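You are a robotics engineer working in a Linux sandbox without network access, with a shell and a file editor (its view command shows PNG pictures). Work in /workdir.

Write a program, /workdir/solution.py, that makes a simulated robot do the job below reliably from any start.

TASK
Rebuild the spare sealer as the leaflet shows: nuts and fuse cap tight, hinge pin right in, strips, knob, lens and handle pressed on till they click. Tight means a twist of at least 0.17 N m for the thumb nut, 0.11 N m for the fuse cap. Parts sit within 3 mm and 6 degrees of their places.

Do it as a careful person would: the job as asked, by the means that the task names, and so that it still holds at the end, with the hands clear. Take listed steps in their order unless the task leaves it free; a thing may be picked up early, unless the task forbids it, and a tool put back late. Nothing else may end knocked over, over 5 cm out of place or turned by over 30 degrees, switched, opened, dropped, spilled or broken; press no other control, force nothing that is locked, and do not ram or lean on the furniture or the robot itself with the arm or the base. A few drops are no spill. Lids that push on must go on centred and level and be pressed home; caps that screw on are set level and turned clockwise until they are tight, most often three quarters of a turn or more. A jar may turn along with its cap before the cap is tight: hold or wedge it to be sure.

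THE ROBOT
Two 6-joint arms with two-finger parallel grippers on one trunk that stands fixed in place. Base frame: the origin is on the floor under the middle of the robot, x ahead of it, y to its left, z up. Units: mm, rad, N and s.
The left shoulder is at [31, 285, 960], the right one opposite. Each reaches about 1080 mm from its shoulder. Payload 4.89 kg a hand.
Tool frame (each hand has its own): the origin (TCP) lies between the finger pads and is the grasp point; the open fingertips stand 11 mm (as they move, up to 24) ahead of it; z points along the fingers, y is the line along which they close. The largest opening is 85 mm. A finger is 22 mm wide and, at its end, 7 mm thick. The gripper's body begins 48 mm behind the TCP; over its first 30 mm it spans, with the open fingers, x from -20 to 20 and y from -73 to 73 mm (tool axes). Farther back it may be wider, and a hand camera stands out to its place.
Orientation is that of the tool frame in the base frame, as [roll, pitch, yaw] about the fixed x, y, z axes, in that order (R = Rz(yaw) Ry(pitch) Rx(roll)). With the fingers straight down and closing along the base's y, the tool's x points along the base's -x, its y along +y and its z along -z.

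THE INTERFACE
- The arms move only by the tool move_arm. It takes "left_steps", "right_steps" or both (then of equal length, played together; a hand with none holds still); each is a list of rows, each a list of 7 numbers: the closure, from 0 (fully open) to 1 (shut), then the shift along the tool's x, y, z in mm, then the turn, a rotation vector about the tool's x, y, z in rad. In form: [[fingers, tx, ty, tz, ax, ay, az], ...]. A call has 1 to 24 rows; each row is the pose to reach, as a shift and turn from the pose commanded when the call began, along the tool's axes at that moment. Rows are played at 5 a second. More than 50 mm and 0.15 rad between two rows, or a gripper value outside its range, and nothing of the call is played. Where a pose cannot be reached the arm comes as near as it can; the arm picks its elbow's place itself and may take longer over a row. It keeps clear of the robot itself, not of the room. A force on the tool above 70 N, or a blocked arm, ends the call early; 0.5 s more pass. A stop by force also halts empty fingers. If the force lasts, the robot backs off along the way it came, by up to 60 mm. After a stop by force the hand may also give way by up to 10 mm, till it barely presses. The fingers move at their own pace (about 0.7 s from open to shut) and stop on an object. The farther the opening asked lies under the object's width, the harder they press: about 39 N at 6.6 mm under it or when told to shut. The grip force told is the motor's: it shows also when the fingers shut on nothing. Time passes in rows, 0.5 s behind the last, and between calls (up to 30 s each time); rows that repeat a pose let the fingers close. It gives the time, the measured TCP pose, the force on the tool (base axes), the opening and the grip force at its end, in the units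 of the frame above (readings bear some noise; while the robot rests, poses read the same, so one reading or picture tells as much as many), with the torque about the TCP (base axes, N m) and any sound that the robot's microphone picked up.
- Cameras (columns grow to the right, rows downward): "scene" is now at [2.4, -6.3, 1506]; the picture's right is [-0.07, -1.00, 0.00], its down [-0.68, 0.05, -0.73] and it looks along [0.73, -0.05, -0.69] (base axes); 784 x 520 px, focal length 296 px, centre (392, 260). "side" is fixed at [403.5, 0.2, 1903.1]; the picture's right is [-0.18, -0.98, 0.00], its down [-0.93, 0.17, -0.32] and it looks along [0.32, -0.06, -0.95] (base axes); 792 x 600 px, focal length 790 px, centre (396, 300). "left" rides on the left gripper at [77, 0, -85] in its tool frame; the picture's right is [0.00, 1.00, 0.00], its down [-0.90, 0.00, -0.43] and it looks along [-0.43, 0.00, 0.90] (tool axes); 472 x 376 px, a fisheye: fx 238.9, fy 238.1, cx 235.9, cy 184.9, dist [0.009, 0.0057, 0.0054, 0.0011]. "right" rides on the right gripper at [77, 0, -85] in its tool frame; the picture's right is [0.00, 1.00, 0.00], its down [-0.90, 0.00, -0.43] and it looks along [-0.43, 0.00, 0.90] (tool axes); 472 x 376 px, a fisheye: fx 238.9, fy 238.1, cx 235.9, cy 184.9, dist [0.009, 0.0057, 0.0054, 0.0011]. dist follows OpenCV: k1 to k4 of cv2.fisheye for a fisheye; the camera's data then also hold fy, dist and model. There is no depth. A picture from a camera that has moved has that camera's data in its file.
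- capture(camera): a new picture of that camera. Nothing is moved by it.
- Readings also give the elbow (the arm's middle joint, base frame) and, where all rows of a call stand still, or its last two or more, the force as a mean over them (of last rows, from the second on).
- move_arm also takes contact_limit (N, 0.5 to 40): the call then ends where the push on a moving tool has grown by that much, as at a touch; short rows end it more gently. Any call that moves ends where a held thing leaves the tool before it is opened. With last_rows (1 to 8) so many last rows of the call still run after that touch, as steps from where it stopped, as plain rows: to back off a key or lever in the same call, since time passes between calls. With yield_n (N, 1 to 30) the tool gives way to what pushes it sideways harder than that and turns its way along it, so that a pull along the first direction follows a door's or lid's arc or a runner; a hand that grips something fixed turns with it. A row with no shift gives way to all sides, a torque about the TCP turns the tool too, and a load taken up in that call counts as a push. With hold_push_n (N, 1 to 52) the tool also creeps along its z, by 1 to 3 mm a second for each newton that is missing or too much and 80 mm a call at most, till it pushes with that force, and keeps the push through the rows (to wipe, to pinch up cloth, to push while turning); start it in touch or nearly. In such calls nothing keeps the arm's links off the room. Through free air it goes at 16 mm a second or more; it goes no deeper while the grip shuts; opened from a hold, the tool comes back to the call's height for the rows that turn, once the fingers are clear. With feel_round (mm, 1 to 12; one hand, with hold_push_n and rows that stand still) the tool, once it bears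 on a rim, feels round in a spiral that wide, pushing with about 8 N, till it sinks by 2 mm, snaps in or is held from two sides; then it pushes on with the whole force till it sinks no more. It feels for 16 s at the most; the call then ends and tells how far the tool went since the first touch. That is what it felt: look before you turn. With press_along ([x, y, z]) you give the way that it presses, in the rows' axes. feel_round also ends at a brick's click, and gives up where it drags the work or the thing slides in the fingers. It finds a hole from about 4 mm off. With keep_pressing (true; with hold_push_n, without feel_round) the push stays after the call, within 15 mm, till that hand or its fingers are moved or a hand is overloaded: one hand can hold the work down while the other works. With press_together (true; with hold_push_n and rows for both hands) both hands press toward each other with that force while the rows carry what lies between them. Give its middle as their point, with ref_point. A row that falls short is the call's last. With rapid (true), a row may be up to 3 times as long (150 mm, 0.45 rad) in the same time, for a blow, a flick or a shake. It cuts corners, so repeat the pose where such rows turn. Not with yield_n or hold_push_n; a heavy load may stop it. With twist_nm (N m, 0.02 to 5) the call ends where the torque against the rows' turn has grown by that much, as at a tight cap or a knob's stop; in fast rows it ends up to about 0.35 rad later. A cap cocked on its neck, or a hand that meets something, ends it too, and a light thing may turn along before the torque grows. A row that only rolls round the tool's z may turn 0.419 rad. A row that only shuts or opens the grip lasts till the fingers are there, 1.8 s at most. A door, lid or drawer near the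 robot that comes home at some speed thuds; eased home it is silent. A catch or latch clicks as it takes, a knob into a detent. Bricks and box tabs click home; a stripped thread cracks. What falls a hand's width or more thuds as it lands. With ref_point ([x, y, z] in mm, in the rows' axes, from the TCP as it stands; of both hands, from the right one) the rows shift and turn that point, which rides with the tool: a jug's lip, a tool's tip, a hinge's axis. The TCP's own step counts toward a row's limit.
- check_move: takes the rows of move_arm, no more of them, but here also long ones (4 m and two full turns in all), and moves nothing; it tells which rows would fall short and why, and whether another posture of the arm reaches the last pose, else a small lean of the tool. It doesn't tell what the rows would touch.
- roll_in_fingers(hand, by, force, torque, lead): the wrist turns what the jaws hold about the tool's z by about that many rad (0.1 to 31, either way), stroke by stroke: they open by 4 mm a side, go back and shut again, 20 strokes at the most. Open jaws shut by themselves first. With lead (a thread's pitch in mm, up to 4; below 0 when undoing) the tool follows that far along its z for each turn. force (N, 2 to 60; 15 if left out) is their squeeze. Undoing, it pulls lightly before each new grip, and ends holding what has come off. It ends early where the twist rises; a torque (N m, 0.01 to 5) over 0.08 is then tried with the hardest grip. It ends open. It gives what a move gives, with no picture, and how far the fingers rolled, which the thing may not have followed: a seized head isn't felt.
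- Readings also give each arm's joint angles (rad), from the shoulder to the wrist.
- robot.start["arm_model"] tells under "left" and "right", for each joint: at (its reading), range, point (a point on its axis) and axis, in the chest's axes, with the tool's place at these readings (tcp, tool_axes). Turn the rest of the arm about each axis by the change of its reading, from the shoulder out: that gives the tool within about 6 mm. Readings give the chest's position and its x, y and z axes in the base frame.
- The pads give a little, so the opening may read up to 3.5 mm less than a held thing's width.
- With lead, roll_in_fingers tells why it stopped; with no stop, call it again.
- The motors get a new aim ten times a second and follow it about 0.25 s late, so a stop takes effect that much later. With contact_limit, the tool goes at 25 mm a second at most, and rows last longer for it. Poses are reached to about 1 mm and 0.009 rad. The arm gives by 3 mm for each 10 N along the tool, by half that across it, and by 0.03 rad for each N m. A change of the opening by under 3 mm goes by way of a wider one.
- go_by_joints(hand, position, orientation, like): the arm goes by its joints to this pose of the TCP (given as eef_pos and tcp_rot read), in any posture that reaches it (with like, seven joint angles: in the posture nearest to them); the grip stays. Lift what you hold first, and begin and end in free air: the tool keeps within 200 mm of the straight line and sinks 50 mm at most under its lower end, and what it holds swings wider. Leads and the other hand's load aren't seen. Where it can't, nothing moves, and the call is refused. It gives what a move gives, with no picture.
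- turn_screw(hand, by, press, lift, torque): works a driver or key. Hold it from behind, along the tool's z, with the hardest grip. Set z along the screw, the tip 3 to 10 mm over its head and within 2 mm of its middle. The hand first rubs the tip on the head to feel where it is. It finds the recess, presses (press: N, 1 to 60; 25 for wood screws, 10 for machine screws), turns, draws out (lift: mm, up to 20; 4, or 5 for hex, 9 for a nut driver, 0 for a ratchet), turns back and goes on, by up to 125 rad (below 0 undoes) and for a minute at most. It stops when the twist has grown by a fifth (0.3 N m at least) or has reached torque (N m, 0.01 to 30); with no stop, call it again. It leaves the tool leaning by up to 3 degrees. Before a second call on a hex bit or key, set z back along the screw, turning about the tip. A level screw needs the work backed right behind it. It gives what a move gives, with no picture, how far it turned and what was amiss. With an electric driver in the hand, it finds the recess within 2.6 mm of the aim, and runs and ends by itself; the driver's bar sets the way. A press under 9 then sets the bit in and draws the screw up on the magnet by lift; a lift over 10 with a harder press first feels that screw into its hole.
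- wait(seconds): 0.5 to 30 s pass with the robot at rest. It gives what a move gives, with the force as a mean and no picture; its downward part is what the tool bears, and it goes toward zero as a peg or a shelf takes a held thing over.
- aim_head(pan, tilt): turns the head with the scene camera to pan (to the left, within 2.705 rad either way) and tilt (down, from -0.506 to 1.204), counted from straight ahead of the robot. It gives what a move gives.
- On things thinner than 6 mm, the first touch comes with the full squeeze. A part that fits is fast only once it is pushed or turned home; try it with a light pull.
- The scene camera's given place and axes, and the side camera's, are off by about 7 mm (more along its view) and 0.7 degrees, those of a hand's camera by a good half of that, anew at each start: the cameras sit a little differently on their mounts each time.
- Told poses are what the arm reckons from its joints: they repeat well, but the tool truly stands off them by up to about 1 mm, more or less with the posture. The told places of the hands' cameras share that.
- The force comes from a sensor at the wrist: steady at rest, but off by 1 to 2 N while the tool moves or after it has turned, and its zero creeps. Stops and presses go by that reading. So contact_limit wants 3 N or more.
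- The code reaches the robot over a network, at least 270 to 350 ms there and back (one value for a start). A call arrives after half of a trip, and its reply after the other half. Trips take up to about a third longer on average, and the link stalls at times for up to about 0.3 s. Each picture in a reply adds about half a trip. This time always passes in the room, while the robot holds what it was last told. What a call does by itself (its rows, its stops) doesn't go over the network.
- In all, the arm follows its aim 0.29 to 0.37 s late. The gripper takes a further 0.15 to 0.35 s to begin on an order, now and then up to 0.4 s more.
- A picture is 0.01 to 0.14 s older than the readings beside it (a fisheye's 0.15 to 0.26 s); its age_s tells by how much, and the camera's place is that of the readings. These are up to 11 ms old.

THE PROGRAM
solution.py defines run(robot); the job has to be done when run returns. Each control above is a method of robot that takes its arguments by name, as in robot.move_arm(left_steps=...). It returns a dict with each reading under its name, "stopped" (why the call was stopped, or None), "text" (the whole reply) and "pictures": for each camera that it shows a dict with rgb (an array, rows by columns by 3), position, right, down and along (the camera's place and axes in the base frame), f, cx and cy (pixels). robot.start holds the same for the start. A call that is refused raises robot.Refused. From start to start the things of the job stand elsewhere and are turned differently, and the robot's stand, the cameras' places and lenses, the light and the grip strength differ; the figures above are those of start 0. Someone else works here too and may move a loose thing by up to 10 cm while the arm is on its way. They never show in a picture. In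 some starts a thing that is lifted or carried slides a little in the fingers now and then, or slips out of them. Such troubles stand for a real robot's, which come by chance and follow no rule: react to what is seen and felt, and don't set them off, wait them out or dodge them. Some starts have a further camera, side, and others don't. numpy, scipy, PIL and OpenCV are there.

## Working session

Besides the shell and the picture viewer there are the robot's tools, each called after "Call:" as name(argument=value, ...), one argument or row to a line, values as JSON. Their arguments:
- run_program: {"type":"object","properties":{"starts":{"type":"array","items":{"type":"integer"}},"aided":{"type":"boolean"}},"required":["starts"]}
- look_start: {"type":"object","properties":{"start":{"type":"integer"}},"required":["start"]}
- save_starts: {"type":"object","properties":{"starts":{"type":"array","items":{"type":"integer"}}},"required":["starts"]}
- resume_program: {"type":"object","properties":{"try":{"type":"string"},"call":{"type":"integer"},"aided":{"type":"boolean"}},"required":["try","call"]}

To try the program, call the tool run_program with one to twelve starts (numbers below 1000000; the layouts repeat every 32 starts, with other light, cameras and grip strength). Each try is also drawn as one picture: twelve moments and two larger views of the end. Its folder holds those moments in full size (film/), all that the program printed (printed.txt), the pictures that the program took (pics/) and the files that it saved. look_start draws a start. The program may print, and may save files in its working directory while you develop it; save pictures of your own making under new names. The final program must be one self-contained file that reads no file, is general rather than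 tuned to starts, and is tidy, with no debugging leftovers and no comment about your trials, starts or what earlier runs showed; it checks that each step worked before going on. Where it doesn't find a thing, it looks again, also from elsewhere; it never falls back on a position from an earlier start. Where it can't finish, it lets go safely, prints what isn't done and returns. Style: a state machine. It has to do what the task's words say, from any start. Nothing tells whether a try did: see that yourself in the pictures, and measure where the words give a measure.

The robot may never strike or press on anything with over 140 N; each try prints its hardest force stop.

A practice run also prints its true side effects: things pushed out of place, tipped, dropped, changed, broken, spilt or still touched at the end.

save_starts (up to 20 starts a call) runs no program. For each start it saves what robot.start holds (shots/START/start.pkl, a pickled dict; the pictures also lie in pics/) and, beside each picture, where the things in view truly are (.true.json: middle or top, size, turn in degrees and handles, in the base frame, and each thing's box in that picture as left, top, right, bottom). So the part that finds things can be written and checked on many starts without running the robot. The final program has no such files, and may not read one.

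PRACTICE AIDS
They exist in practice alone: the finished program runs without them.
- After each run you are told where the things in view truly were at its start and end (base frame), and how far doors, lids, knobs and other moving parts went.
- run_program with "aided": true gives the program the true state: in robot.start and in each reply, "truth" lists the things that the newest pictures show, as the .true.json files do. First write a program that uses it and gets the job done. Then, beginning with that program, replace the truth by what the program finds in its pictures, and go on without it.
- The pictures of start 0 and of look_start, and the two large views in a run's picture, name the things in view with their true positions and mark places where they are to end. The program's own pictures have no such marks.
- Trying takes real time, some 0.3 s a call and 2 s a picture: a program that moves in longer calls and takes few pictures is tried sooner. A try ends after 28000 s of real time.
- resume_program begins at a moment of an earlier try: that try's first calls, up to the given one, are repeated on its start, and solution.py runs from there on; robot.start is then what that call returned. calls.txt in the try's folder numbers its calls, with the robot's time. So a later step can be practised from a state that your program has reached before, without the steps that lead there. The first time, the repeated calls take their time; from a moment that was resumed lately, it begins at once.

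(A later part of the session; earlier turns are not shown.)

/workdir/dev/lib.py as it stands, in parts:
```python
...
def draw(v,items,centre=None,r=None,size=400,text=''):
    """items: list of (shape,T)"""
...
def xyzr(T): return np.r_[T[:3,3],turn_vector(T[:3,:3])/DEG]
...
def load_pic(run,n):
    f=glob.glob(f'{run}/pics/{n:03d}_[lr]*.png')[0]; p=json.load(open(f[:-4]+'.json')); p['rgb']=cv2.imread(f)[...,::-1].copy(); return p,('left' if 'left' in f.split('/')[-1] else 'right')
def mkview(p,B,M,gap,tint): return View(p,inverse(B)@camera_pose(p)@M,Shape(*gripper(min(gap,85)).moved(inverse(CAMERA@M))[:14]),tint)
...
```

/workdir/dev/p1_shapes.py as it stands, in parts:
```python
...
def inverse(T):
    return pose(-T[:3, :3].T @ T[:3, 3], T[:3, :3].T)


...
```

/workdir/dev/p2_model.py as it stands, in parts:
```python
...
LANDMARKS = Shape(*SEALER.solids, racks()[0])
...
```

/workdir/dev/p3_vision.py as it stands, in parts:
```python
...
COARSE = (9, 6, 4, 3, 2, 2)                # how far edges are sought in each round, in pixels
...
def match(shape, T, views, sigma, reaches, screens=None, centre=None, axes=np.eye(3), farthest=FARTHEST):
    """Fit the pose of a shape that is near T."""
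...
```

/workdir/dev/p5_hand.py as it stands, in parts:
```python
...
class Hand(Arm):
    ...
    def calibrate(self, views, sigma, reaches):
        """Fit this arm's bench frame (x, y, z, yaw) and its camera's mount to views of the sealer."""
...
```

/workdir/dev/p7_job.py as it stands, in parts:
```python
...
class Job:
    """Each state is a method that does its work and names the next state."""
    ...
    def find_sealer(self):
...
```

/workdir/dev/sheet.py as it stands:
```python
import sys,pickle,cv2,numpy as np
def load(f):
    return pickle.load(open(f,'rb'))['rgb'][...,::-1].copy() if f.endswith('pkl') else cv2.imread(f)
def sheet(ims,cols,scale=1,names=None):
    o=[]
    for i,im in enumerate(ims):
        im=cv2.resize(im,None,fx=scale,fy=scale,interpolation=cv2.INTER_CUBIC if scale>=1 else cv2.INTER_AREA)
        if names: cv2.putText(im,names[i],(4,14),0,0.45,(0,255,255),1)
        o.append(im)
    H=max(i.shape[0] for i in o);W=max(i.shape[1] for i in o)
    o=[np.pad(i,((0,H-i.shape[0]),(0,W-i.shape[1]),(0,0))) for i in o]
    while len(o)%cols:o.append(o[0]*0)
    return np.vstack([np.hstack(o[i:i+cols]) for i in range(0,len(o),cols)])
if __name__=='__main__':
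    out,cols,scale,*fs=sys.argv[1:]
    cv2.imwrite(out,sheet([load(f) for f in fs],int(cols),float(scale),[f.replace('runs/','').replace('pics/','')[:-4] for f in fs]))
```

```bash
cd /workdir && sed -n 1,345p dev/p3_vision.py
```

```text
# --------------------------------------------------------------------------
# Pictures
# --------------------------------------------------------------------------
# Hues as multiples of the table's colour, which takes out light and colour cast.
HUES = (('table', (1.00, 1.00, 1.00)), ('blue', (0.86, 1.03, 1.11)), ('neutral', (1.13, 0.99, 0.88)),
        ('neutral', (1.19, 0.99, 0.82)), ('wood', (1.39, 0.97, 0.64)), ('brown', (1.48, 0.86, 0.66)),
        ('brass', (1.50, 1.09, 0.41)), ('brass', (1.25, 1.20, 0.55)), ('orange', (1.69, 0.89, 0.42)),
        ('red', (1.90, 0.58, 0.52)))
GLOSSY = ('blue', 'metal')                 # these may look like the table
SHADES = {'black': (-1.0, 0.9), 'grey': (0.3, 1.9), 'white': (0.42, 9.0)}


def ramp(value, low, high):
    return np.clip((value - low) / (high - low), 0, 1)


def sample(image, uv):
    """An image's values at a two-dimensional array of pixel places."""
    return cv2.remap(image, uv.astype(np.float32), None, cv2.INTER_LINEAR).astype(np.float32)


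@lru_cache(maxsize=4)
def pixel_rays(lens, rows, columns):
    """The ray of every second pixel, in the camera's frame."""
    fx, fy, cx, cy, dist = lens
    u, v = np.meshgrid(np.arange(0, columns, 2), np.arange(0, rows, 2))
    q = np.stack([(u - cx) / fx, (v - cy) / fy], axis=-1)
    angle = np.arctan(norm(q))
    for _ in range(8 if dist else 0):
        angle = norm(q) / np.polyval(dist, angle ** 2)
    return np.dstack([unit(q) * np.sin(angle)[..., None], np.cos(angle)]).astype(np.float32)


def camera_pose(picture):
    axes = np.c_[picture['right'], picture['down'], picture['along']]
    return pose(picture['position'], turn(turn_vector(axes @ DOWN)) @ DOWN)


class View:
    """A picture with its camera's pose C in the bench frame."""

    def __init__(self, picture, C, in_front=None, tint=None):
        dist = (*picture['dist'][::-1], 1.0) if 'dist' in picture else ()
        self.lens = (picture['f'], picture.get('fy', picture['f']), picture['cx'], picture['cy'], dist)
        self.told, self.C = camera_pose(picture), C
        self.tool = None                   # the pose of the hand that bears the camera
        self.rgb = cv2.GaussianBlur(np.asarray(picture['rgb'], np.uint8), (0, 0), 0.6)
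        self.rays = pixel_rays(self.lens, *self.rgb.shape[:2])
        self.clear = np.full(self.rgb.shape[:2], 255, np.uint8)
        self.keep(self.rays[..., 2] > np.cos(1.03))
        if in_front:
            self.blank(in_front, np.eye(4))
        clear = self.clear[::2, ::2] > 127
        self.table = self.table_colour(self.rays[clear][::7], self.rgb[::2, ::2][clear][::7], tint)
        self.tint = np.log(self.table[2] / self.table[0])
        self.likeness = self.classify()

    def keep(self, pixels):
        mask = cv2.resize(pixels * np.uint8(255), self.rgb.shape[1::-1])
        self.clear = np.minimum(self.clear, cv2.erode(mask, np.ones((3, 3)), borderValue=0))

    def blank(self, shape, C):
        """Disregard the pixels that a shape covers; C is the camera's pose in the shape's frame."""
        hits = shape.cast(C[:3, 3], self.rays.reshape(-1, 3) @ C[:3, :3].T, 0.4).min(0)
        self.keep(np.isinf(hits).reshape(self.rays.shape[:2]))

    def table_colour(self, rays, pixels, tint):
        """The commonest bluish colour where the bare table should be; tint is how blue it was before."""
        rays = rays @ self.C[:3, :3].T
        x, y, _ = (self.C[:3, 3] + rays * (self.C[2, 3] / np.maximum(-rays[:, 2:], 1e-6))).T
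        bare = (np.abs(x) < -BENCH_X[0]) & (np.abs(y) < BENCH_Y[1])
        bare &= np.isinf(Shape(BODY).cast(self.C[:3, 3], rays, 5)[0])
        pixels = pixels[bare if bare.sum() > 150 else slice(None)] + 1.0
        blueness = np.log(pixels[:, 2] / pixels[:, 0])
        trials = np.percentile(blueness, np.arange(40, 96, 2), method='nearest')
        if tint is not None:
            trials = blueness[[np.abs(blueness - tint).argmin()]]
        alike = np.abs(blueness - trials[:, None]) < 0.06
        return np.median(pixels[alike[alike.sum(1).argmax()]], axis=0).astype(np.float32)

    def classify(self):
        """For each colour of the models, an image of how well the pixels fit it (0 to 255)."""
        codes, index = np.unique((self.rgb.reshape(-1, 3) // 3) @ [1 << 16, 1 << 8, 1], return_inverse=True)
        rgb = (np.c_[codes >> 16, codes >> 8 & 255, codes & 255] * 3 + 1).astype(np.float32)
        c, trust = rgb / self.table, np.where(rgb < 248, 1, 0.05).astype(np.float32)
        level = c.mean(1)
        misses = []
        for _, hue in HUES:
            hue = np.float32(hue)
            shade = (c * trust) @ hue / (trust @ hue ** 2)
            miss = shade[:, None] * hue - c
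            misses.append(norm(np.where(rgb < 248, miss, np.minimum(miss, 0.25 * miss))) / (0.06 * level + 0.02))
        misses = np.square(misses)
        odds = np.exp((misses.min(0) - misses) / 2)
        dark = ramp(level, 0.42, 0.3)
        fits = {}
        for (name, _), share in zip(HUES, odds / odds.sum(0)):
            fits[name] = fits.get(name, 0) + share
        neutral = np.maximum(fits.pop('neutral'), dark * ramp(c[:, 0] / level, 1.45, 1.25))
        for name, (low, high) in SHADES.items():
            fits[name] = neutral * ramp(level, low - 0.08, low + 0.08) * ramp(level, high + 0.1, high - 0.1)
        fits['brown'] = np.maximum(fits['brown'], 0.9 * ramp(level, 0.52, 0.42) * ramp(c[:, 0] / c[:, 2], 1.25, 1.45))
        glare = ramp(c[:, 1], 1.1, 1.2) * ramp(c[:, 0] / c[:, 1:].max(1), 1.02, 1.08)
        fits['white'] = np.maximum(fits['white'], glare * ramp(c[:, 2], 0.75, 0.95))
        fits['brass'] = np.maximum(fits['brass'], 0.55 * glare)
        burnt = ramp(rgb[:, 0], 240, 250) * (fits['orange'] + fits['wood'] + fits['brass'])
        fits['rubber'] = np.clip(np.maximum(fits['orange'], 0.8 * np.maximum(burnt, fits['brown'])), 0, 1)
        fits['metal'] = np.maximum(fits['white'], 0.7 * fits['grey'])
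        for name in ('table', 'blue'):
            fits[name] = fits[name] * (1 - dark) * (1 - glare)
        return {name: (fit * 255).astype(np.uint8)[index].reshape(self.rgb.shape[:2]) for name, fit in fits.items()}

    def project(self, points, C=None):
        fx, fy, cx, cy, dist = self.lens
        q = apply(inverse(self.C if C is None else C).astype(points.dtype), points)
        r = np.maximum(norm(q[..., :2]), 1e-6)
        angle = np.minimum(np.arctan2(r, q[..., 2]), 1.5)
        scale = (angle * np.polyval(dist, angle ** 2) if dist else np.tan(angle)) / r
        return np.stack([q[..., 0] * scale * fx + cx, q[..., 1] * scale * fy + cy], axis=-1)

    def shows(self, points, screens=None):
        """Which of these points are in the picture and not hidden."""
        shown = sample(self.clear, self.project(points)[None])[0] > 127
        if screens is not None and shown.any():
            rays = points[shown] - self.C[:3, 3]
            shown[shown] = screens.cast(self.C[:3, 3], rays).min(0) > 1 - 4 / norm(rays)
        return shown


# --------------------------------------------------------------------------
# Fitting shapes to the edges in pictures
# --------------------------------------------------------------------------
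COARSE = (9, 6, 4, 3, 2, 2)                # how far edges are sought in each round, in pixels
FINE = (4, 3, 2, 2)
FARTHEST = 450


class Trace:
    """The edges of a shape as found in one view; C is the camera's pose in the shape's frame."""

    def __init__(self, shape, view, C, reach, screens, farthest):
        self.view = view
        eye = C[:3, 3]
        points, ways = shape.outline(eye)
        shown = view.shows(apply(view.C @ inverse(C), points), screens) & (norm(points - eye) < farthest)
        self.share = shown.mean() if shown.sum() > 5 else 0.0
        if not self.share:
            return
        self.points = points = points[shown]
        side = unit(np.cross(ways[shown], points - eye))
        inner, outer = (shape.paint(eye, points + s * side - eye)[0] for s in (-0.4, 0.4))
        swap = (inner == '') | (np.isin(inner, GLOSSY) & (outer != ''))
        side[swap] *= -1
        self.border = inner != outer
        colours = np.where(swap, outer, inner)

        uv = view.project(points, C)
        along = unit(view.project(points + 0.2 * ways[shown], C) - uv)
        normal = along[:, ::-1] * [1, -1]
        self.normal = normal * np.sign(np.sum(normal * (view.project(points + 0.2 * side, C) - uv), 1))[:, None]
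        steps = np.arange(-reach - 2.5, reach + 2.6, 0.5)
        lines = uv[:, None] + steps[:, None] * self.normal[:, None]
        own = np.zeros(lines.shape[:2])
        for colour in set(colours) - {''}:
            own[colours == colour] = sample(view.likeness[colour], lines[colours == colour]) / 255
        own = (own[:, :-2] + own[:, 1:-1] + own[:, 2:]) / 3
        inside, outside = own[:, :-8], own[:, 8:]

        tone = np.sqrt(sum(sample(view.rgb, lines + k * along[:, None]) for k in (-1, 0, 1)) / (3 * view.table))
        change = tone[:, 2:] - tone[:, :-2]
        slope = norm(3 * change - 2 * change.mean(2, keepdims=True))[:, 3:-3]
        before, here, after = slope[:, :-2], slope[:, 1:-1], slope[:, 2:]
        steps = steps[5:-5]
        agrees = np.where(self.border[:, None], 0.15 + inside * (1 - outside), 0.4 * (reach <= 3))
        worth = ((here >= after) & (here > before)) * ramp(here, 0.012, 0.06) * agrees
        j = (worth * np.sqrt(here) * np.exp(-np.square(steps / reach))).argmax(1)
        i = np.arange(len(j))
        bend = np.minimum(before - 2 * here + after, -1e-9)[i, j]
        offset = steps[j] + np.clip(0.25 * (before - after)[i, j] / bend, -0.5, 0.5)
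        self.found, self.weight = uv + offset[:, None] * self.normal, worth[i, j]

        near = np.abs(steps) <= 0.5
        sharp = ramp(np.abs(offset), 1.8, 0.9) * ramp(here[i, j], 0.015, 0.04)
        support = inside[:, near].max(1) * (0.15 + 0.85 * sharp) * (1 - 0.7 * outside[:, near].min(1))
        self.support = support[self.border]

    def misses(self, C):
        return np.sum((self.view.project(self.points, C) - self.found) * self.normal, 1)


def adjust(shape, views, cameras, sigma, reaches, screens=None, farthest=FARTHEST):
    """Find the unknowns x, of spread sigma, for which cameras(x) see the shape where its edges are.

    Gives x, how well the pictures support the outline (0 to 1) and how many full views of it they hold.
    """
    sigma = np.asarray(sigma, float)
    x = np.zeros(len(sigma))
    support = seen = 0.0
    for reach in reaches:
        traces = [Trace(shape, v, C, reach, screens, farthest) for v, C in zip(views, cameras(x * sigma))]
        used = [t for t in traces if t.share]
        if not used:
            return x * sigma, 0.0, 0.0

        def misses(at):
            return np.concatenate([t.misses(C) for t, C in zip(traces, cameras(at * sigma)) if t.share])

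        miss = misses(x)
        slopes = [(misses(x + 0.01 * e) - miss) / 0.01 if s else 0 * miss for e, s in zip(np.eye(len(x)), sigma)]
        swell = 0.4 * np.concatenate([t.border for t in used])       # blur swells or shrinks all outlines alike
        J = np.column_stack(slopes + [swell])
        weight = np.concatenate([t.weight for t in used])
        step = np.zeros(J.shape[1])
        for scale in (1.0, 0.6, 0.4, 0.3, 0.3, 0.3):
            w = weight / (1 + np.square((miss + J @ step) / (scale * reach)))
            step = -np.linalg.solve(J.T @ (J * w[:, None]) + np.eye(len(step)), J.T @ (w * miss) + np.r_[x, 0])
        x = x + step[:-1]
        supports = np.concatenate([t.support for t in used])
        support, seen = supports.sum() / max(len(supports), 8), sum(t.share for t in used)
    return x * sigma, support, seen


@dataclass
class Match:
    T: np.ndarray
    support: float
    seen: float


def best_first(matches):
    return sorted(matches, key=lambda m: -m.support)


def nudged(T, centre, x, axes=np.eye(3)):
    """A pose shifted by x[:3] and turned about a point by x[3:], both along the given axes."""
    return shifted(about(centre, axes @ x[3:]) @ T, axes @ x[:3])


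def match(shape, T, views, sigma, reaches, screens=None, centre=None, axes=np.eye(3), farthest=FARTHEST):
    """Fit the pose of a shape that is near T."""
    centre = apply(T, shape.middle) if centre is None else centre

    def cameras(x):
        back = inverse(nudged(T, centre, x, axes))
        return [back @ view.C for view in views]

    x, support, seen = adjust(shape, views, cameras, sigma, reaches, screens, farthest)
    return Match(nudged(T, centre, x, axes), support, seen)


# --------------------------------------------------------------------------
# Searching
# --------------------------------------------------------------------------
class Atlas:
    """Maps from above, one for each colour and height, merged from several views."""

    def __init__(self, views, x_span, y_span, cell, screens=None, farthest=FARTHEST):
        self.views, self.cell, self.screens, self.farthest = views, cell, screens, farthest
        self.xs, self.ys = np.arange(*x_span, cell), np.arange(*y_span, cell)
        self.levels = {}

    def level(self, z):
        if z not in self.levels:
            grid = lattice(self.xs, self.ys, z)
            total = np.full(grid.shape[:2], 1e-9, np.float32)
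            sums = {colour: np.zeros_like(total) for colour in self.views[0].likeness}
            for view in self.views:
                eye = view.C[:3, 3].astype(np.float32)
                spread = np.sqrt(max(self.farthest ** 2 - (eye[2] - z) ** 2, 0))
                window = tuple(slice(*np.searchsorted(axis, [e - spread, e + spread]))
                               for axis, e in zip((self.xs, self.ys), eye))
                rays = grid[window] - eye
                if not rays.size:
                    continue
                uv = view.project(grid[window])
                weight = sample(view.clear, uv) * (norm(rays) < self.farthest) * np.square(rays[..., 2] / norm(rays))
                if self.screens is not None:
                    weight *= eye[0] + rays[..., 0] * eye[2] / (eye[2] - z) > BENCH_X[0]
                    weight[weight > 0] *= self.screens.cast(eye, rays[weight > 0], 1.0).min(0) > 1
                total[window] += weight
                for colour, image in view.likeness.items():
                    sums[colour][window] += weight * sample(image, uv)
            self.levels[z] = {colour: (s / total).astype(np.uint8) for colour, s in sums.items()}
        return self.levels[z]

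    def layer(self, colour, z):
        return self.level(8 * int(z // 8) + 4)[colour].astype(np.float32) / 255

    def score(self, shape):
        """How well a shape that stands over the origin would fit at each cell."""
        n = int(shape.radius / self.cell) + 4
        span = np.arange(-n, n + 1) * self.cell
        colours, depth = shape.paint(lattice(span, span, 500).reshape(-1, 3), -Z)
        colours, height = colours.reshape(2 * n + 1, -1), 500 - depth.reshape(2 * n + 1, -1)
        covered = (colours != '').astype(np.uint8)
        patches = [(c, colours == c) for c in set(shape.colours) - {''} if np.sum(colours == c) > 0.07 * covered.sum()]
        total = 0
        for colour, patch in patches:
            rim = cv2.dilate(patch.astype(np.uint8), np.ones((7, 7))) > cv2.dilate(covered, np.ones((3, 3)))
            kernel = patch / patch.sum() - 0.8 * rim / max(rim.sum(), 1)
            top = np.median(height[patch]) - 1
            layer = self.layer(colour, min(top, shape.centre[shape.colours == colour, 2].max()))
            fit = cv2.filter2D(layer ** 2, -1, kernel, borderType=cv2.BORDER_CONSTANT)
            total = total + np.sqrt(patch.sum()) * np.log(np.maximum(fit, 0) + 0.02)
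        return np.exp(total / sum(np.sqrt(patch.sum()) for _, patch in patches))

    def propose(self, shape, stances, count, allowed=True):
        """The likeliest poses of a shape; each is one of the stances, with its middle over an allowed cell."""
        peaks = []
        for T in stances:
            T = shifted(T, -apply(T, shape.middle) * (1, 1, 0))
            score = self.score(Shape(*shape.moved(T))) * allowed
            for _ in range(3 * count):
                i, j = np.unravel_index(score.argmax(), score.shape)
                peaks.append((score[i, j], shifted(T, (self.xs[i], self.ys[j], 0))))
                score[max(i - 8, 0):i + 9, max(j - 8, 0):j + 9] = -1
        peaks.sort(key=lambda peak: -peak[0])
        chosen = []
        for score, T in peaks:
            gaps = np.array([norm(apply(T - other, shape.middle)[:2]) for other in chosen])
            crowded = np.sum(gaps < 12 + shape.radius / 3) > 1 or np.sum(gaps < 70) > 2
            if score > max(0.06, 0.25 * peaks[0][0]) and not crowded and len(chosen) < count:
                chosen.append(T)
        return chosen


def evenly(count):
    """Points spread evenly over the unit square, however few of them are taken."""
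    return (0.5 + np.outer(np.arange(count), (0.7548777, 0.5698403))) % 1


DIRECTIONS = np.array([turn(Z * 2 * np.pi * a) @ turn(Y * np.arccos(2 * b - 1)) @ Z for a, b in evenly(240)])


@lru_cache(maxsize=None)
def silhouettes(shape):
    """For each of the directions: points all over what is seen of a shape from there, their solids, and its area."""
    found = []
    for way in DIRECTIONS:
        axes = np.array([unit(X - way * way[0]), unit(np.cross(way, X))])
        corners = shape.edges[0] @ axes.T
        eyes = (corners.min(0) + evenly(1200) * np.ptp(corners, axis=0)) @ axes + 300 * way
        hits = np.where(shape.colours[:, None] == '', np.inf, shape.cast(eyes, -way))
        met = np.flatnonzero(np.isfinite(hits.min(0)))
        some = np.resize(met, 100)
```

View /workdir/v/a.png

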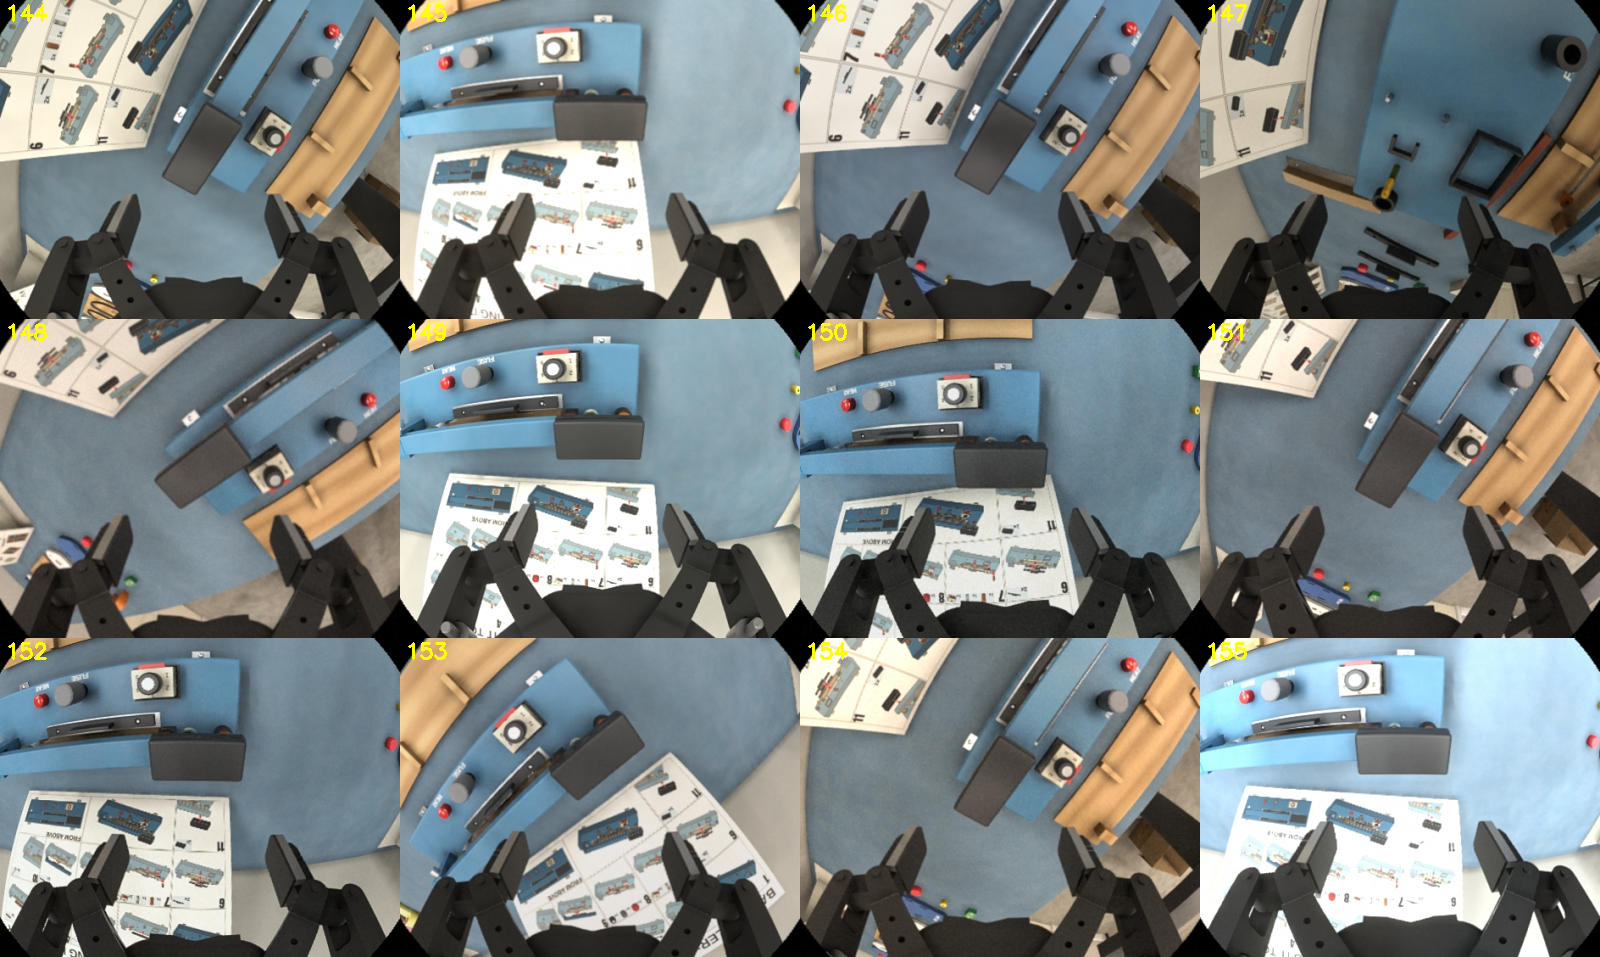

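```bash
cd /workdir && ls shots | tr '\n' ' '; echo; ls runs | wc -l; df -h /workdir | tail -1; nproc; cat dev/lib.py | head -80
```

```text
0 1 10 11 12 13 14 147 15 16 17 18 19 2 20 21 22 23 24 25 26 27 28 29 3 30 31 4 5 6 7 8 9 
136
/dev/vda        252G   13G   69G  16% /
2
import os
os.environ['OPENBLAS_NUM_THREADS']='1'
import glob,pickle,json,time,sys
for _f in sorted(glob.glob('/workdir/dev/p[0-9]_*.py')): exec(compile(open(_f).read(),_f,'exec'))
from sheet import sheet
np.set_printoptions(precision=2,suppress=True,linewidth=170)
def draw(v,items,centre=None,r=None,size=400,text=''):
    """items: list of (shape,T)"""
    uv=np.vstack([v.project(apply(T,sh.outline(apply(inverse(T),v.C[:3,3]))[0])) for sh,T in items])
    if centre is None: c=(uv.max(0)+uv.min(0))/2; r=r or np.ptp(uv,axis=0).max()/2+10
    elif len(centre)==2: c=np.array(centre,float)
    else: c=v.project(np.array(centre,float))
    k=size/2/r; A=np.array([[k,0,size/2-k*c[0]],[0,k,size/2-k*c[1]]])
    im=cv2.warpAffine(v.rgb[...,::-1].copy(),A,(size,size),flags=cv2.INTER_CUBIC)
    for q in (uv-c)*k+size/2:
        if np.abs(q).max()<3000: cv2.circle(im,tuple(np.round(q*16).astype(int)),10,(255,0,255),-1,cv2.LINE_AA,4)
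    cv2.putText(im,text,(3,12),0,0.42,(0,255,255),1)
    return im
def xyzr(T): return np.r_[T[:3,3],turn_vector(T[:3,:3])/DEG]
def true_things(s):
    return list({(t['name'],tuple(t['centre'])):t for f in glob.glob(f'/workdir/shots/{s%32}/pics/*.true.json') for t in json.load(open(f))['things']}.values())
def survey(s):
    run,cal=pickle.load(open('/workdir/dev/cal.pkl','rb'))[s]
    d=pickle.load(open(run+'/survey.pkl','rb')); vs=[]; ti={}
    for p in d['data']:
        if p['rep']==0:
            B,M=cal[p['hand']]
            v=View(p,inverse(B)@camera_pose(p)@M,Shape(*gripper(85).moved(inverse(CAMERA@M))[:14]),ti.get(p['hand'])); ti.setdefault(p['hand'],v.tint); v.i=p['i']; v.hand=p['hand']; vs.append(v)
    B=cal['right'][0]
    return vs,B,inverse(B)@d['S']@d['L']
def vw(run,n):
    d=pickle.load(open(glob.glob(f'/workdir/runs/{run}/vw/{n}.pkl')[0],'rb')); d['p']['rgb']=cv2.imdecode(d['p']['png'],1)
    return mkview(d['p'],d['B'],d['M'],d['gap'],d['tint']),d
def load_pic(run,n):
    f=glob.glob(f'{run}/pics/{n:03d}_[lr]*.png')[0]; p=json.load(open(f[:-4]+'.json')); p['rgb']=cv2.imread(f)[...,::-1].copy(); return p,('left' if 'left' in f.split('/')[-1] else 'right')
def mkview(p,B,M,gap,tint): return View(p,inverse(B)@camera_pose(p)@M,Shape(*gripper(min(gap,85)).moved(inverse(CAMERA@M))[:14]),tint)
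def run_views(run,lo=0,hi=10**6,state=None):
    out=[]
    for n in sorted(int(f.split('/')[-1][:-4]) for f in glob.glob(f'/workdir/runs/{run}/vw/*.pkl')):
        if lo<=n<=hi and (state is None or pickle.load(open(glob.glob(f'/workdir/runs/{run}/vw/{n}.pkl')[0],'rb'))['state']==state):
            v,d=vw(run,n); v.n=n; v.d=d; out.append(v)
    return out
def run_bench(run,n=None):
    ns=sorted(int(f.split('/')[-1][:-4]) for f in glob.glob(f'/workdir/runs/{run}/st/*.pkl')); n=ns[0] if n is None else max(k for k in ns if k<=n)
    d=pickle.load(open(glob.glob(f'/workdir/runs/{run}/st/{n}.pkl')[0],'rb')); b=Bench(d['L']); b.clutter=cv2.imdecode(d['clutter'],-1).astype(np.int16)
    for p,(T,f) in zip(b.parts,d['parts']): p.T,p.fitted=T,f
    return b,d
def run_survey(run):
    b,d=run_bench(run); H={h[0]:h for h in d['hands']}; vs=run_views(run,0,60,'calibrate')
    for v in vs: h=H[v.d['hand']]; v.C=inverse(h[1])@v.told@h[2]
    return b,vs
```

```bash
cd /workdir/dev && cat sheet.py && cat > c1.py <<'EOF'
from lib import *
st=pickle.load(open('/workdir/shots/147/start.pkl','rb'))
class R: start=st
j=Job(R); print(j.find_sealer()); h=j.hands[0]; print(xyzr(h.bench))
run='/workdir/runs/021_start147'
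ims=[]
vs=[]
for n in (4,6,9,12,14):
    p,_=load_pic(run,n); v=mkview(p,h.bench,np.eye(4),85,h.tint); h.tint=v.tint if h.tint is None else h.tint; vs.append(v)
    v2=mkview(p,h.bench,np.eye(4),85,None)
    print(n,v.table,v.tint,v2.table,v2.tint)
m=match(LANDMARKS, np.eye(4), vs[:1], (12, 12, 0, 0, 0, 0.04), (12, *COARSE)); print(xyzr(m.T),m.support)
h.bench=h.bench@m.T
print(h.calibrate(vs,(8,8,3,0.02),COARSE), xyzr(h.bench), xyzr(h.mount))
for v in vs[:4]:
    ims.append(draw(v,[(LANDMARKS,np.eye(4))],(236,188),236))
for v in vs[:4]:
    ims.append(cv2.resize(np.dstack([v.likeness['blue'],v.likeness['table'],v.likeness['black']]),(400,400)))
cv2.imwrite('/workdir/v/a.png',np.vstack([np.hstack(ims[:4]),np.hstack(ims[4:])]))
EOF
python3 c1.py
```

```text
import sys,pickle,cv2,numpy as np
def load(f):
    return pickle.load(open(f,'rb'))['rgb'][...,::-1].copy() if f.endswith('pkl') else cv2.imread(f)
def sheet(ims,cols,scale=1,names=None):
    o=[]
    for i,im in enumerate(ims):
        im=cv2.resize(im,None,fx=scale,fy=scale,interpolation=cv2.INTER_CUBIC if scale>=1 else cv2.INTER_AREA)
        if names: cv2.putText(im,names[i],(4,14),0,0.45,(0,255,255),1)
        o.append(im)
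    H=max(i.shape[0] for i in o);W=max(i.shape[1] for i in o)
    o=[np.pad(i,((0,H-i.shape[0]),(0,W-i.shape[1]),(0,0))) for i in o]
    while len(o)%cols:o.append(o[0]*0)
    return np.vstack([np.hstack(o[i:i+cols]) for i in range(0,len(o),cols)])
if __name__=='__main__':
    out,cols,scale,*fs=sys.argv[1:]
    cv2.imwrite(out,sheet([load(f) for f in fs],int(cols),float(scale),[f.replace('runs/','').replace('pics/','')[:-4] for f in fs]))
State.CALIBRATE
[893.86 -66.27 740.     0.     0.    -0.45]
4 [ 96. 109. 114.] 0.17185026 [ 96. 109. 114.] 0.17185026
6 [108. 123. 127.] 0.16205591 [108. 122. 127.] 0.16205591
9 [ 87.  97. 101.] 0.14921242 [ 86.  97. 100.] 0.15082286
12 [106. 120. 124.] 0.15684251 [106. 120. 124.] 0.15684251
14 [ 97. 110. 115.] 0.17022116 [ 97. 110. 115.] 0.17022116
[0.71 1.99 0.   0.   0.   0.25] 0.10512605824376488
0.090815208170261 [898.63 -60.6  743.96   0.     0.    -0.11] [ 3.74 -0.4  -4.76  0.14  0.3  -0.24]
```

View /workdir/v/a.png

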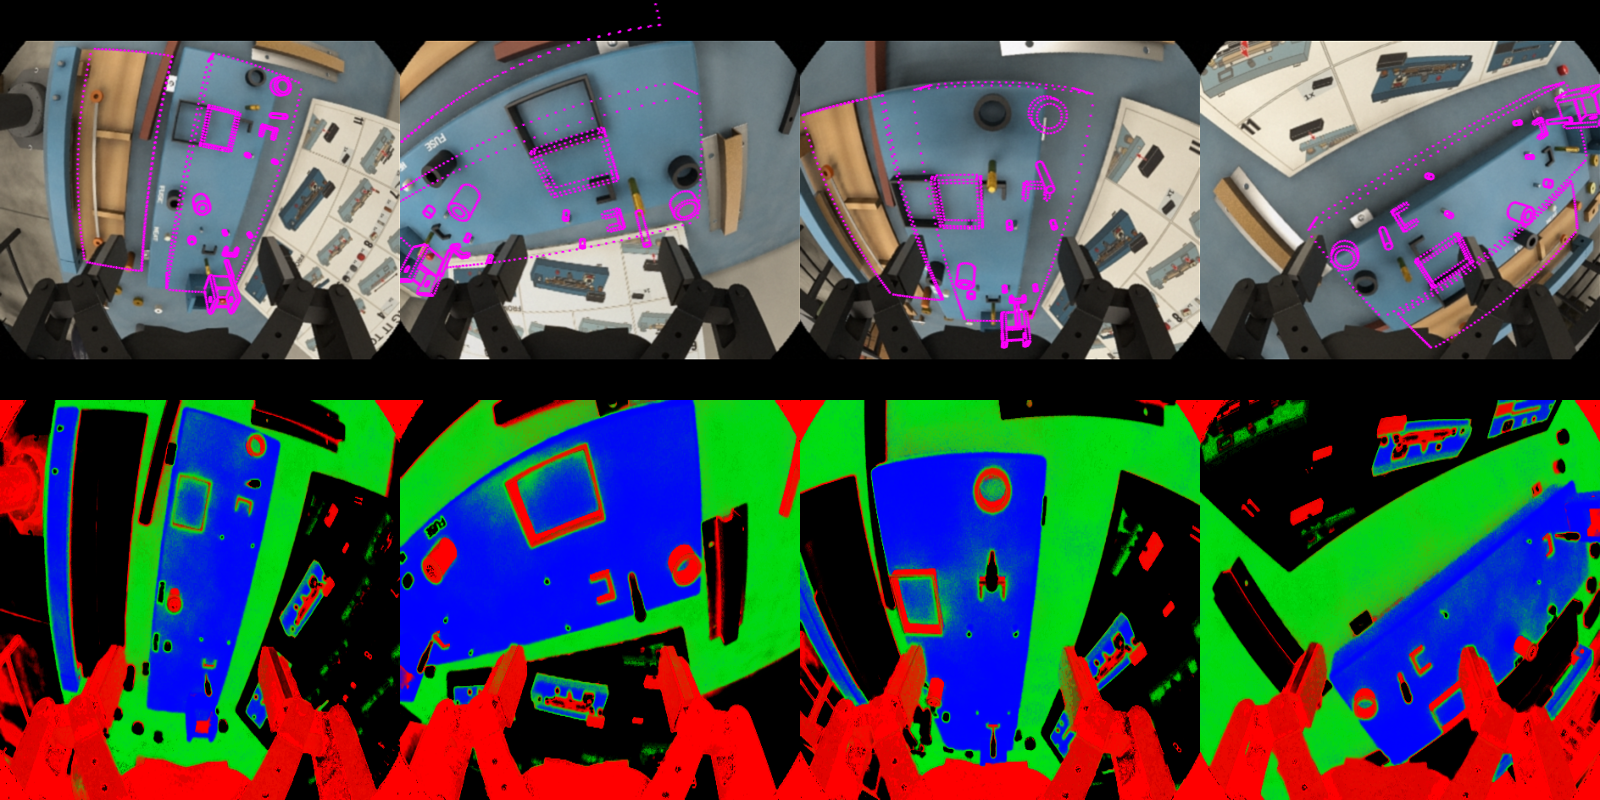

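Call:
save_starts(
  starts=[500,501,502,503,504,505,506,507,508,509,510,511,512,513,514,515,516,517,518,519],
)

```text
shots/500: start.pkl, pics/000_scene.true.json, pics/000_right.true.json, pics/000_left.true.json, pics/000_side.true.json
shots/501: start.pkl, pics/000_scene.true.json, pics/000_right.true.json, pics/000_left.true.json, pics/000_side.true.json
shots/502: start.pkl, pics/000_scene.true.json, pics/000_right.true.json, pics/000_left.true.json, pics/000_side.true.json
shots/503: start.pkl, pics/000_scene.true.json, pics/000_right.true.json, pics/000_left.true.json, pics/000_side.true.json
shots/504: start.pkl, pics/000_scene.true.json, pics/000_right.true.json, pics/000_left.true.json, pics/000_side.true.json
shots/505: start.pkl, pics/000_scene.true.json, pics/000_right.true.json, pics/000_left.true.json, pics/000_side.true.json
shots/506: start.pkl, pics/000_scene.true.json, pics/000_right.true.json, pics/000_left.true.json, pics/000_side.true.json
shots/507: start.pkl, pics/000_scene.true.json, pics/000_right.true.json, pics/000_left.true.json, pics/000_side.true.json
shots/508: start.pkl, pics/000_scene.true.json, pics/000_right.true.json, pics/000_left.true.json, pics/000_side.true.json
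shots/509: start.pkl, pics/000_scene.true.json, pics/000_right.true.json, pics/000_left.true.json, pics/000_side.true.json
shots/510: start.pkl, pics/000_scene.true.json, pics/000_right.true.json, pics/000_left.true.json, pics/000_side.true.json
shots/511: start.pkl, pics/000_scene.true.json, pics/000_right.true.json, pics/000_left.true.json, pics/000_side.true.json
shots/512: start.pkl, pics/000_scene.true.json, pics/000_right.true.json, pics/000_left.true.json, pics/000_side.true.json
shots/513: start.pkl, pics/000_scene.true.json, pics/000_right.true.json, pics/000_left.true.json, pics/000_side.true.json
shots/514: start.pkl, pics/000_scene.true.json, pics/000_right.true.json, pics/000_left.true.json, pics/000_side.true.json
shots/515: start.pkl, pics/000_scene.true.json, pics/000_right.true.json, pics/000_left.true.json, pics/000_side.true.json
shots/516: start.pkl, pics/000_scene.true.json, pics/000_right.true.json, pics/000_left.true.json, pics/000_side.true.json
shots/517: start.pkl, pics/000_scene.true.json, pics/000_right.true.json, pics/000_left.true.json, pics/000_side.true.json
shots/518: start.pkl, pics/000_scene.true.json, pics/000_right.true.json, pics/000_left.true.json, pics/000_side.true.json
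shots/519: start.pkl, pics/000_scene.true.json, pics/000_right.true.json, pics/000_left.true.json, pics/000_side.true.json
```

Call:
save_starts(
  starts=[520,521,522,523,524,525,526,527,528,529,530,531,532,533,534,535,536,537,538,539],
)

```text
shots/520: start.pkl, pics/000_scene.true.json, pics/000_right.true.json, pics/000_left.true.json, pics/000_side.true.json
shots/521: start.pkl, pics/000_scene.true.json, pics/000_right.true.json, pics/000_left.true.json, pics/000_side.true.json
shots/522: start.pkl, pics/000_scene.true.json, pics/000_right.true.json, pics/000_left.true.json, pics/000_side.true.json
shots/523: start.pkl, pics/000_scene.true.json, pics/000_right.true.json, pics/000_left.true.json, pics/000_side.true.json
shots/524: start.pkl, pics/000_scene.true.json, pics/000_right.true.json, pics/000_left.true.json, pics/000_side.true.json
shots/525: start.pkl, pics/000_scene.true.json, pics/000_right.true.json, pics/000_left.true.json, pics/000_side.true.json
shots/526: start.pkl, pics/000_scene.true.json, pics/000_right.true.json, pics/000_left.true.json, pics/000_side.true.json
shots/527: start.pkl, pics/000_scene.true.json, pics/000_right.true.json, pics/000_left.true.json, pics/000_side.true.json
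shots/528: start.pkl, pics/000_scene.true.json, pics/000_right.true.json, pics/000_left.true.json, pics/000_side.true.json
shots/529: start.pkl, pics/000_scene.true.json, pics/000_right.true.json, pics/000_left.true.json, pics/000_side.true.json
shots/530: start.pkl, pics/000_scene.true.json, pics/000_right.true.json, pics/000_left.true.json, pics/000_side.true.json
shots/531: start.pkl, pics/000_scene.true.json, pics/000_right.true.json, pics/000_left.true.json, pics/000_side.true.json
shots/532: start.pkl, pics/000_scene.true.json, pics/000_right.true.json, pics/000_left.true.json, pics/000_side.true.json
shots/533: start.pkl, pics/000_scene.true.json, pics/000_right.true.json, pics/000_left.true.json, pics/000_side.true.json
shots/534: start.pkl, pics/000_scene.true.json, pics/000_right.true.json, pics/000_left.true.json, pics/000_side.true.json
shots/535: start.pkl, pics/000_scene.true.json, pics/000_right.true.json, pics/000_left.true.json, pics/000_side.true.json
shots/536: start.pkl, pics/000_scene.true.json, pics/000_right.true.json, pics/000_left.true.json, pics/000_side.true.json
shots/537: start.pkl, pics/000_scene.true.json, pics/000_right.true.json, pics/000_left.true.json, pics/000_side.true.json
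shots/538: start.pkl, pics/000_scene.true.json, pics/000_right.true.json, pics/000_left.true.json, pics/000_side.true.json
shots/539: start.pkl, pics/000_scene.true.json, pics/000_right.true.json, pics/000_left.true.json, pics/000_side.true.json
```

Call:
save_starts(
  starts=[540,541,542,543,544,545,546,547,548,549,550,551,552,553,554,555,556,557,558,559],
)

```text
shots/540: start.pkl, pics/000_scene.true.json, pics/000_right.true.json, pics/000_left.true.json, pics/000_side.true.json
shots/541: start.pkl, pics/000_scene.true.json, pics/000_right.true.json, pics/000_left.true.json, pics/000_side.true.json
shots/542: start.pkl, pics/000_scene.true.json, pics/000_right.true.json, pics/000_left.true.json, pics/000_side.true.json
shots/543: start.pkl, pics/000_scene.true.json, pics/000_right.true.json, pics/000_left.true.json, pics/000_side.true.json
shots/544: start.pkl, pics/000_scene.true.json, pics/000_right.true.json, pics/000_left.true.json, pics/000_side.true.json
shots/545: start.pkl, pics/000_scene.true.json, pics/000_right.true.json, pics/000_left.true.json, pics/000_side.true.json
shots/546: start.pkl, pics/000_scene.true.json, pics/000_right.true.json, pics/000_left.true.json, pics/000_side.true.json
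shots/547: start.pkl, pics/000_scene.true.json, pics/000_right.true.json, pics/000_left.true.json, pics/000_side.true.json
shots/548: start.pkl, pics/000_scene.true.json, pics/000_right.true.json, pics/000_left.true.json, pics/000_side.true.json
shots/549: start.pkl, pics/000_scene.true.json, pics/000_right.true.json, pics/000_left.true.json, pics/000_side.true.json
shots/550: start.pkl, pics/000_scene.true.json, pics/000_right.true.json, pics/000_left.true.json, pics/000_side.true.json
shots/551: start.pkl, pics/000_scene.true.json, pics/000_right.true.json, pics/000_left.true.json, pics/000_side.true.json
shots/552: start.pkl, pics/000_scene.true.json, pics/000_right.true.json, pics/000_left.true.json, pics/000_side.true.json
shots/553: start.pkl, pics/000_scene.true.json, pics/000_right.true.json, pics/000_left.true.json, pics/000_side.true.json
shots/554: start.pkl, pics/000_scene.true.json, pics/000_right.true.json, pics/000_left.true.json, pics/000_side.true.json
shots/555: start.pkl, pics/000_scene.true.json, pics/000_right.true.json, pics/000_left.true.json, pics/000_side.true.json
shots/556: start.pkl, pics/000_scene.true.json, pics/000_right.true.json, pics/000_left.true.json, pics/000_side.true.json
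shots/557: start.pkl, pics/000_scene.true.json, pics/000_right.true.json, pics/000_left.true.json, pics/000_side.true.json
shots/558: start.pkl, pics/000_scene.true.json, pics/000_right.true.json, pics/000_left.true.json, pics/000_side.true.json
shots/559: start.pkl, pics/000_scene.true.json, pics/000_right.true.json, pics/000_left.true.json, pics/000_side.true.json
```

```bash
cd /workdir/dev && cat > c2.py <<'EOF'
from lib import *
cal=pickle.load(open('cal.pkl','rb'))
print(sorted(cal))
ss=sorted(int(d.split('/')[-1]) for d in glob.glob('/workdir/shots/*'))
k=int(sys.argv[1]); out={}
for s in ss[k::2]:
    st=pickle.load(open(f'/workdir/shots/{s}/start.pkl','rb'))
    class R: start=st
    j=Job(R); t=time.time()
    try: j.find_sealer()
    except Exception as e: print(s,'FAIL',e); continue
    B=cal[s%32][1]['right'][0]
    e=xyzr(inverse(B)@j.hands[0].bench)[[0,1,5]]; L=xyzr(j.bench.leaflet)[[0,1,5]]
    out[s]=(e,L,xyzr(B)[[0,1,2,5]],time.time()-t)
pickle.dump(out,open(f'/tmp/c2_{k}.pkl','wb'))
EOF
cat > c2s.py <<'EOF'
import pickle,numpy as np
np.set_printoptions(precision=0,suppress=True,linewidth=170)
o={}
for k in (0,1): o.update(pickle.load(open(f'/tmp/c2_{k}.pkl','rb')))
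for l in range(32):
    print(l,*[f'{o[s][0]} L{o[s][1]} |' for s in sorted(o) if s%32==l])
E=np.array([v[0] for v in o.values()]); print(len(E),E.mean(0).round(1).tolist(),E.std(0).round(1).tolist(),np.mean([v[3] for v in o.values()]))
EOF
(python3 c2.py 0 & python3 c2.py 1; wait); python3 c2s.py
```

```text
[0, 5, 7, 9, 11, 12, 21, 22, 24, 25, 26]
[0, 5, 7, 9, 11, 12, 21, 22, 24, 25, 26]Traceback (most recent call last):
  File "/workdir/dev/c2.py", line 12, in <module>
    B=cal[s%32][1]['right'][0]
      ~~~^^^^^^
KeyError: 1
Traceback (most recent call last):
  File "/workdir/dev/c2.py", line 12, in <module>
    B=cal[s%32][1]['right'][0]
      ~~~^^^^^^
KeyError: 2
Traceback (most recent call last):
  File "/workdir/dev/c2s.py", line 4, in <module>
    for k in (0,1): o.update(pickle.load(open(f'/tmp/c2_{k}.pkl','rb')))
                                         ~~~~^^^^^^^^^^^^^^^^^^^^^^^^^
FileNotFoundError: [Errno 2] No such file or directory: '/tmp/c2_0.pkl'
```

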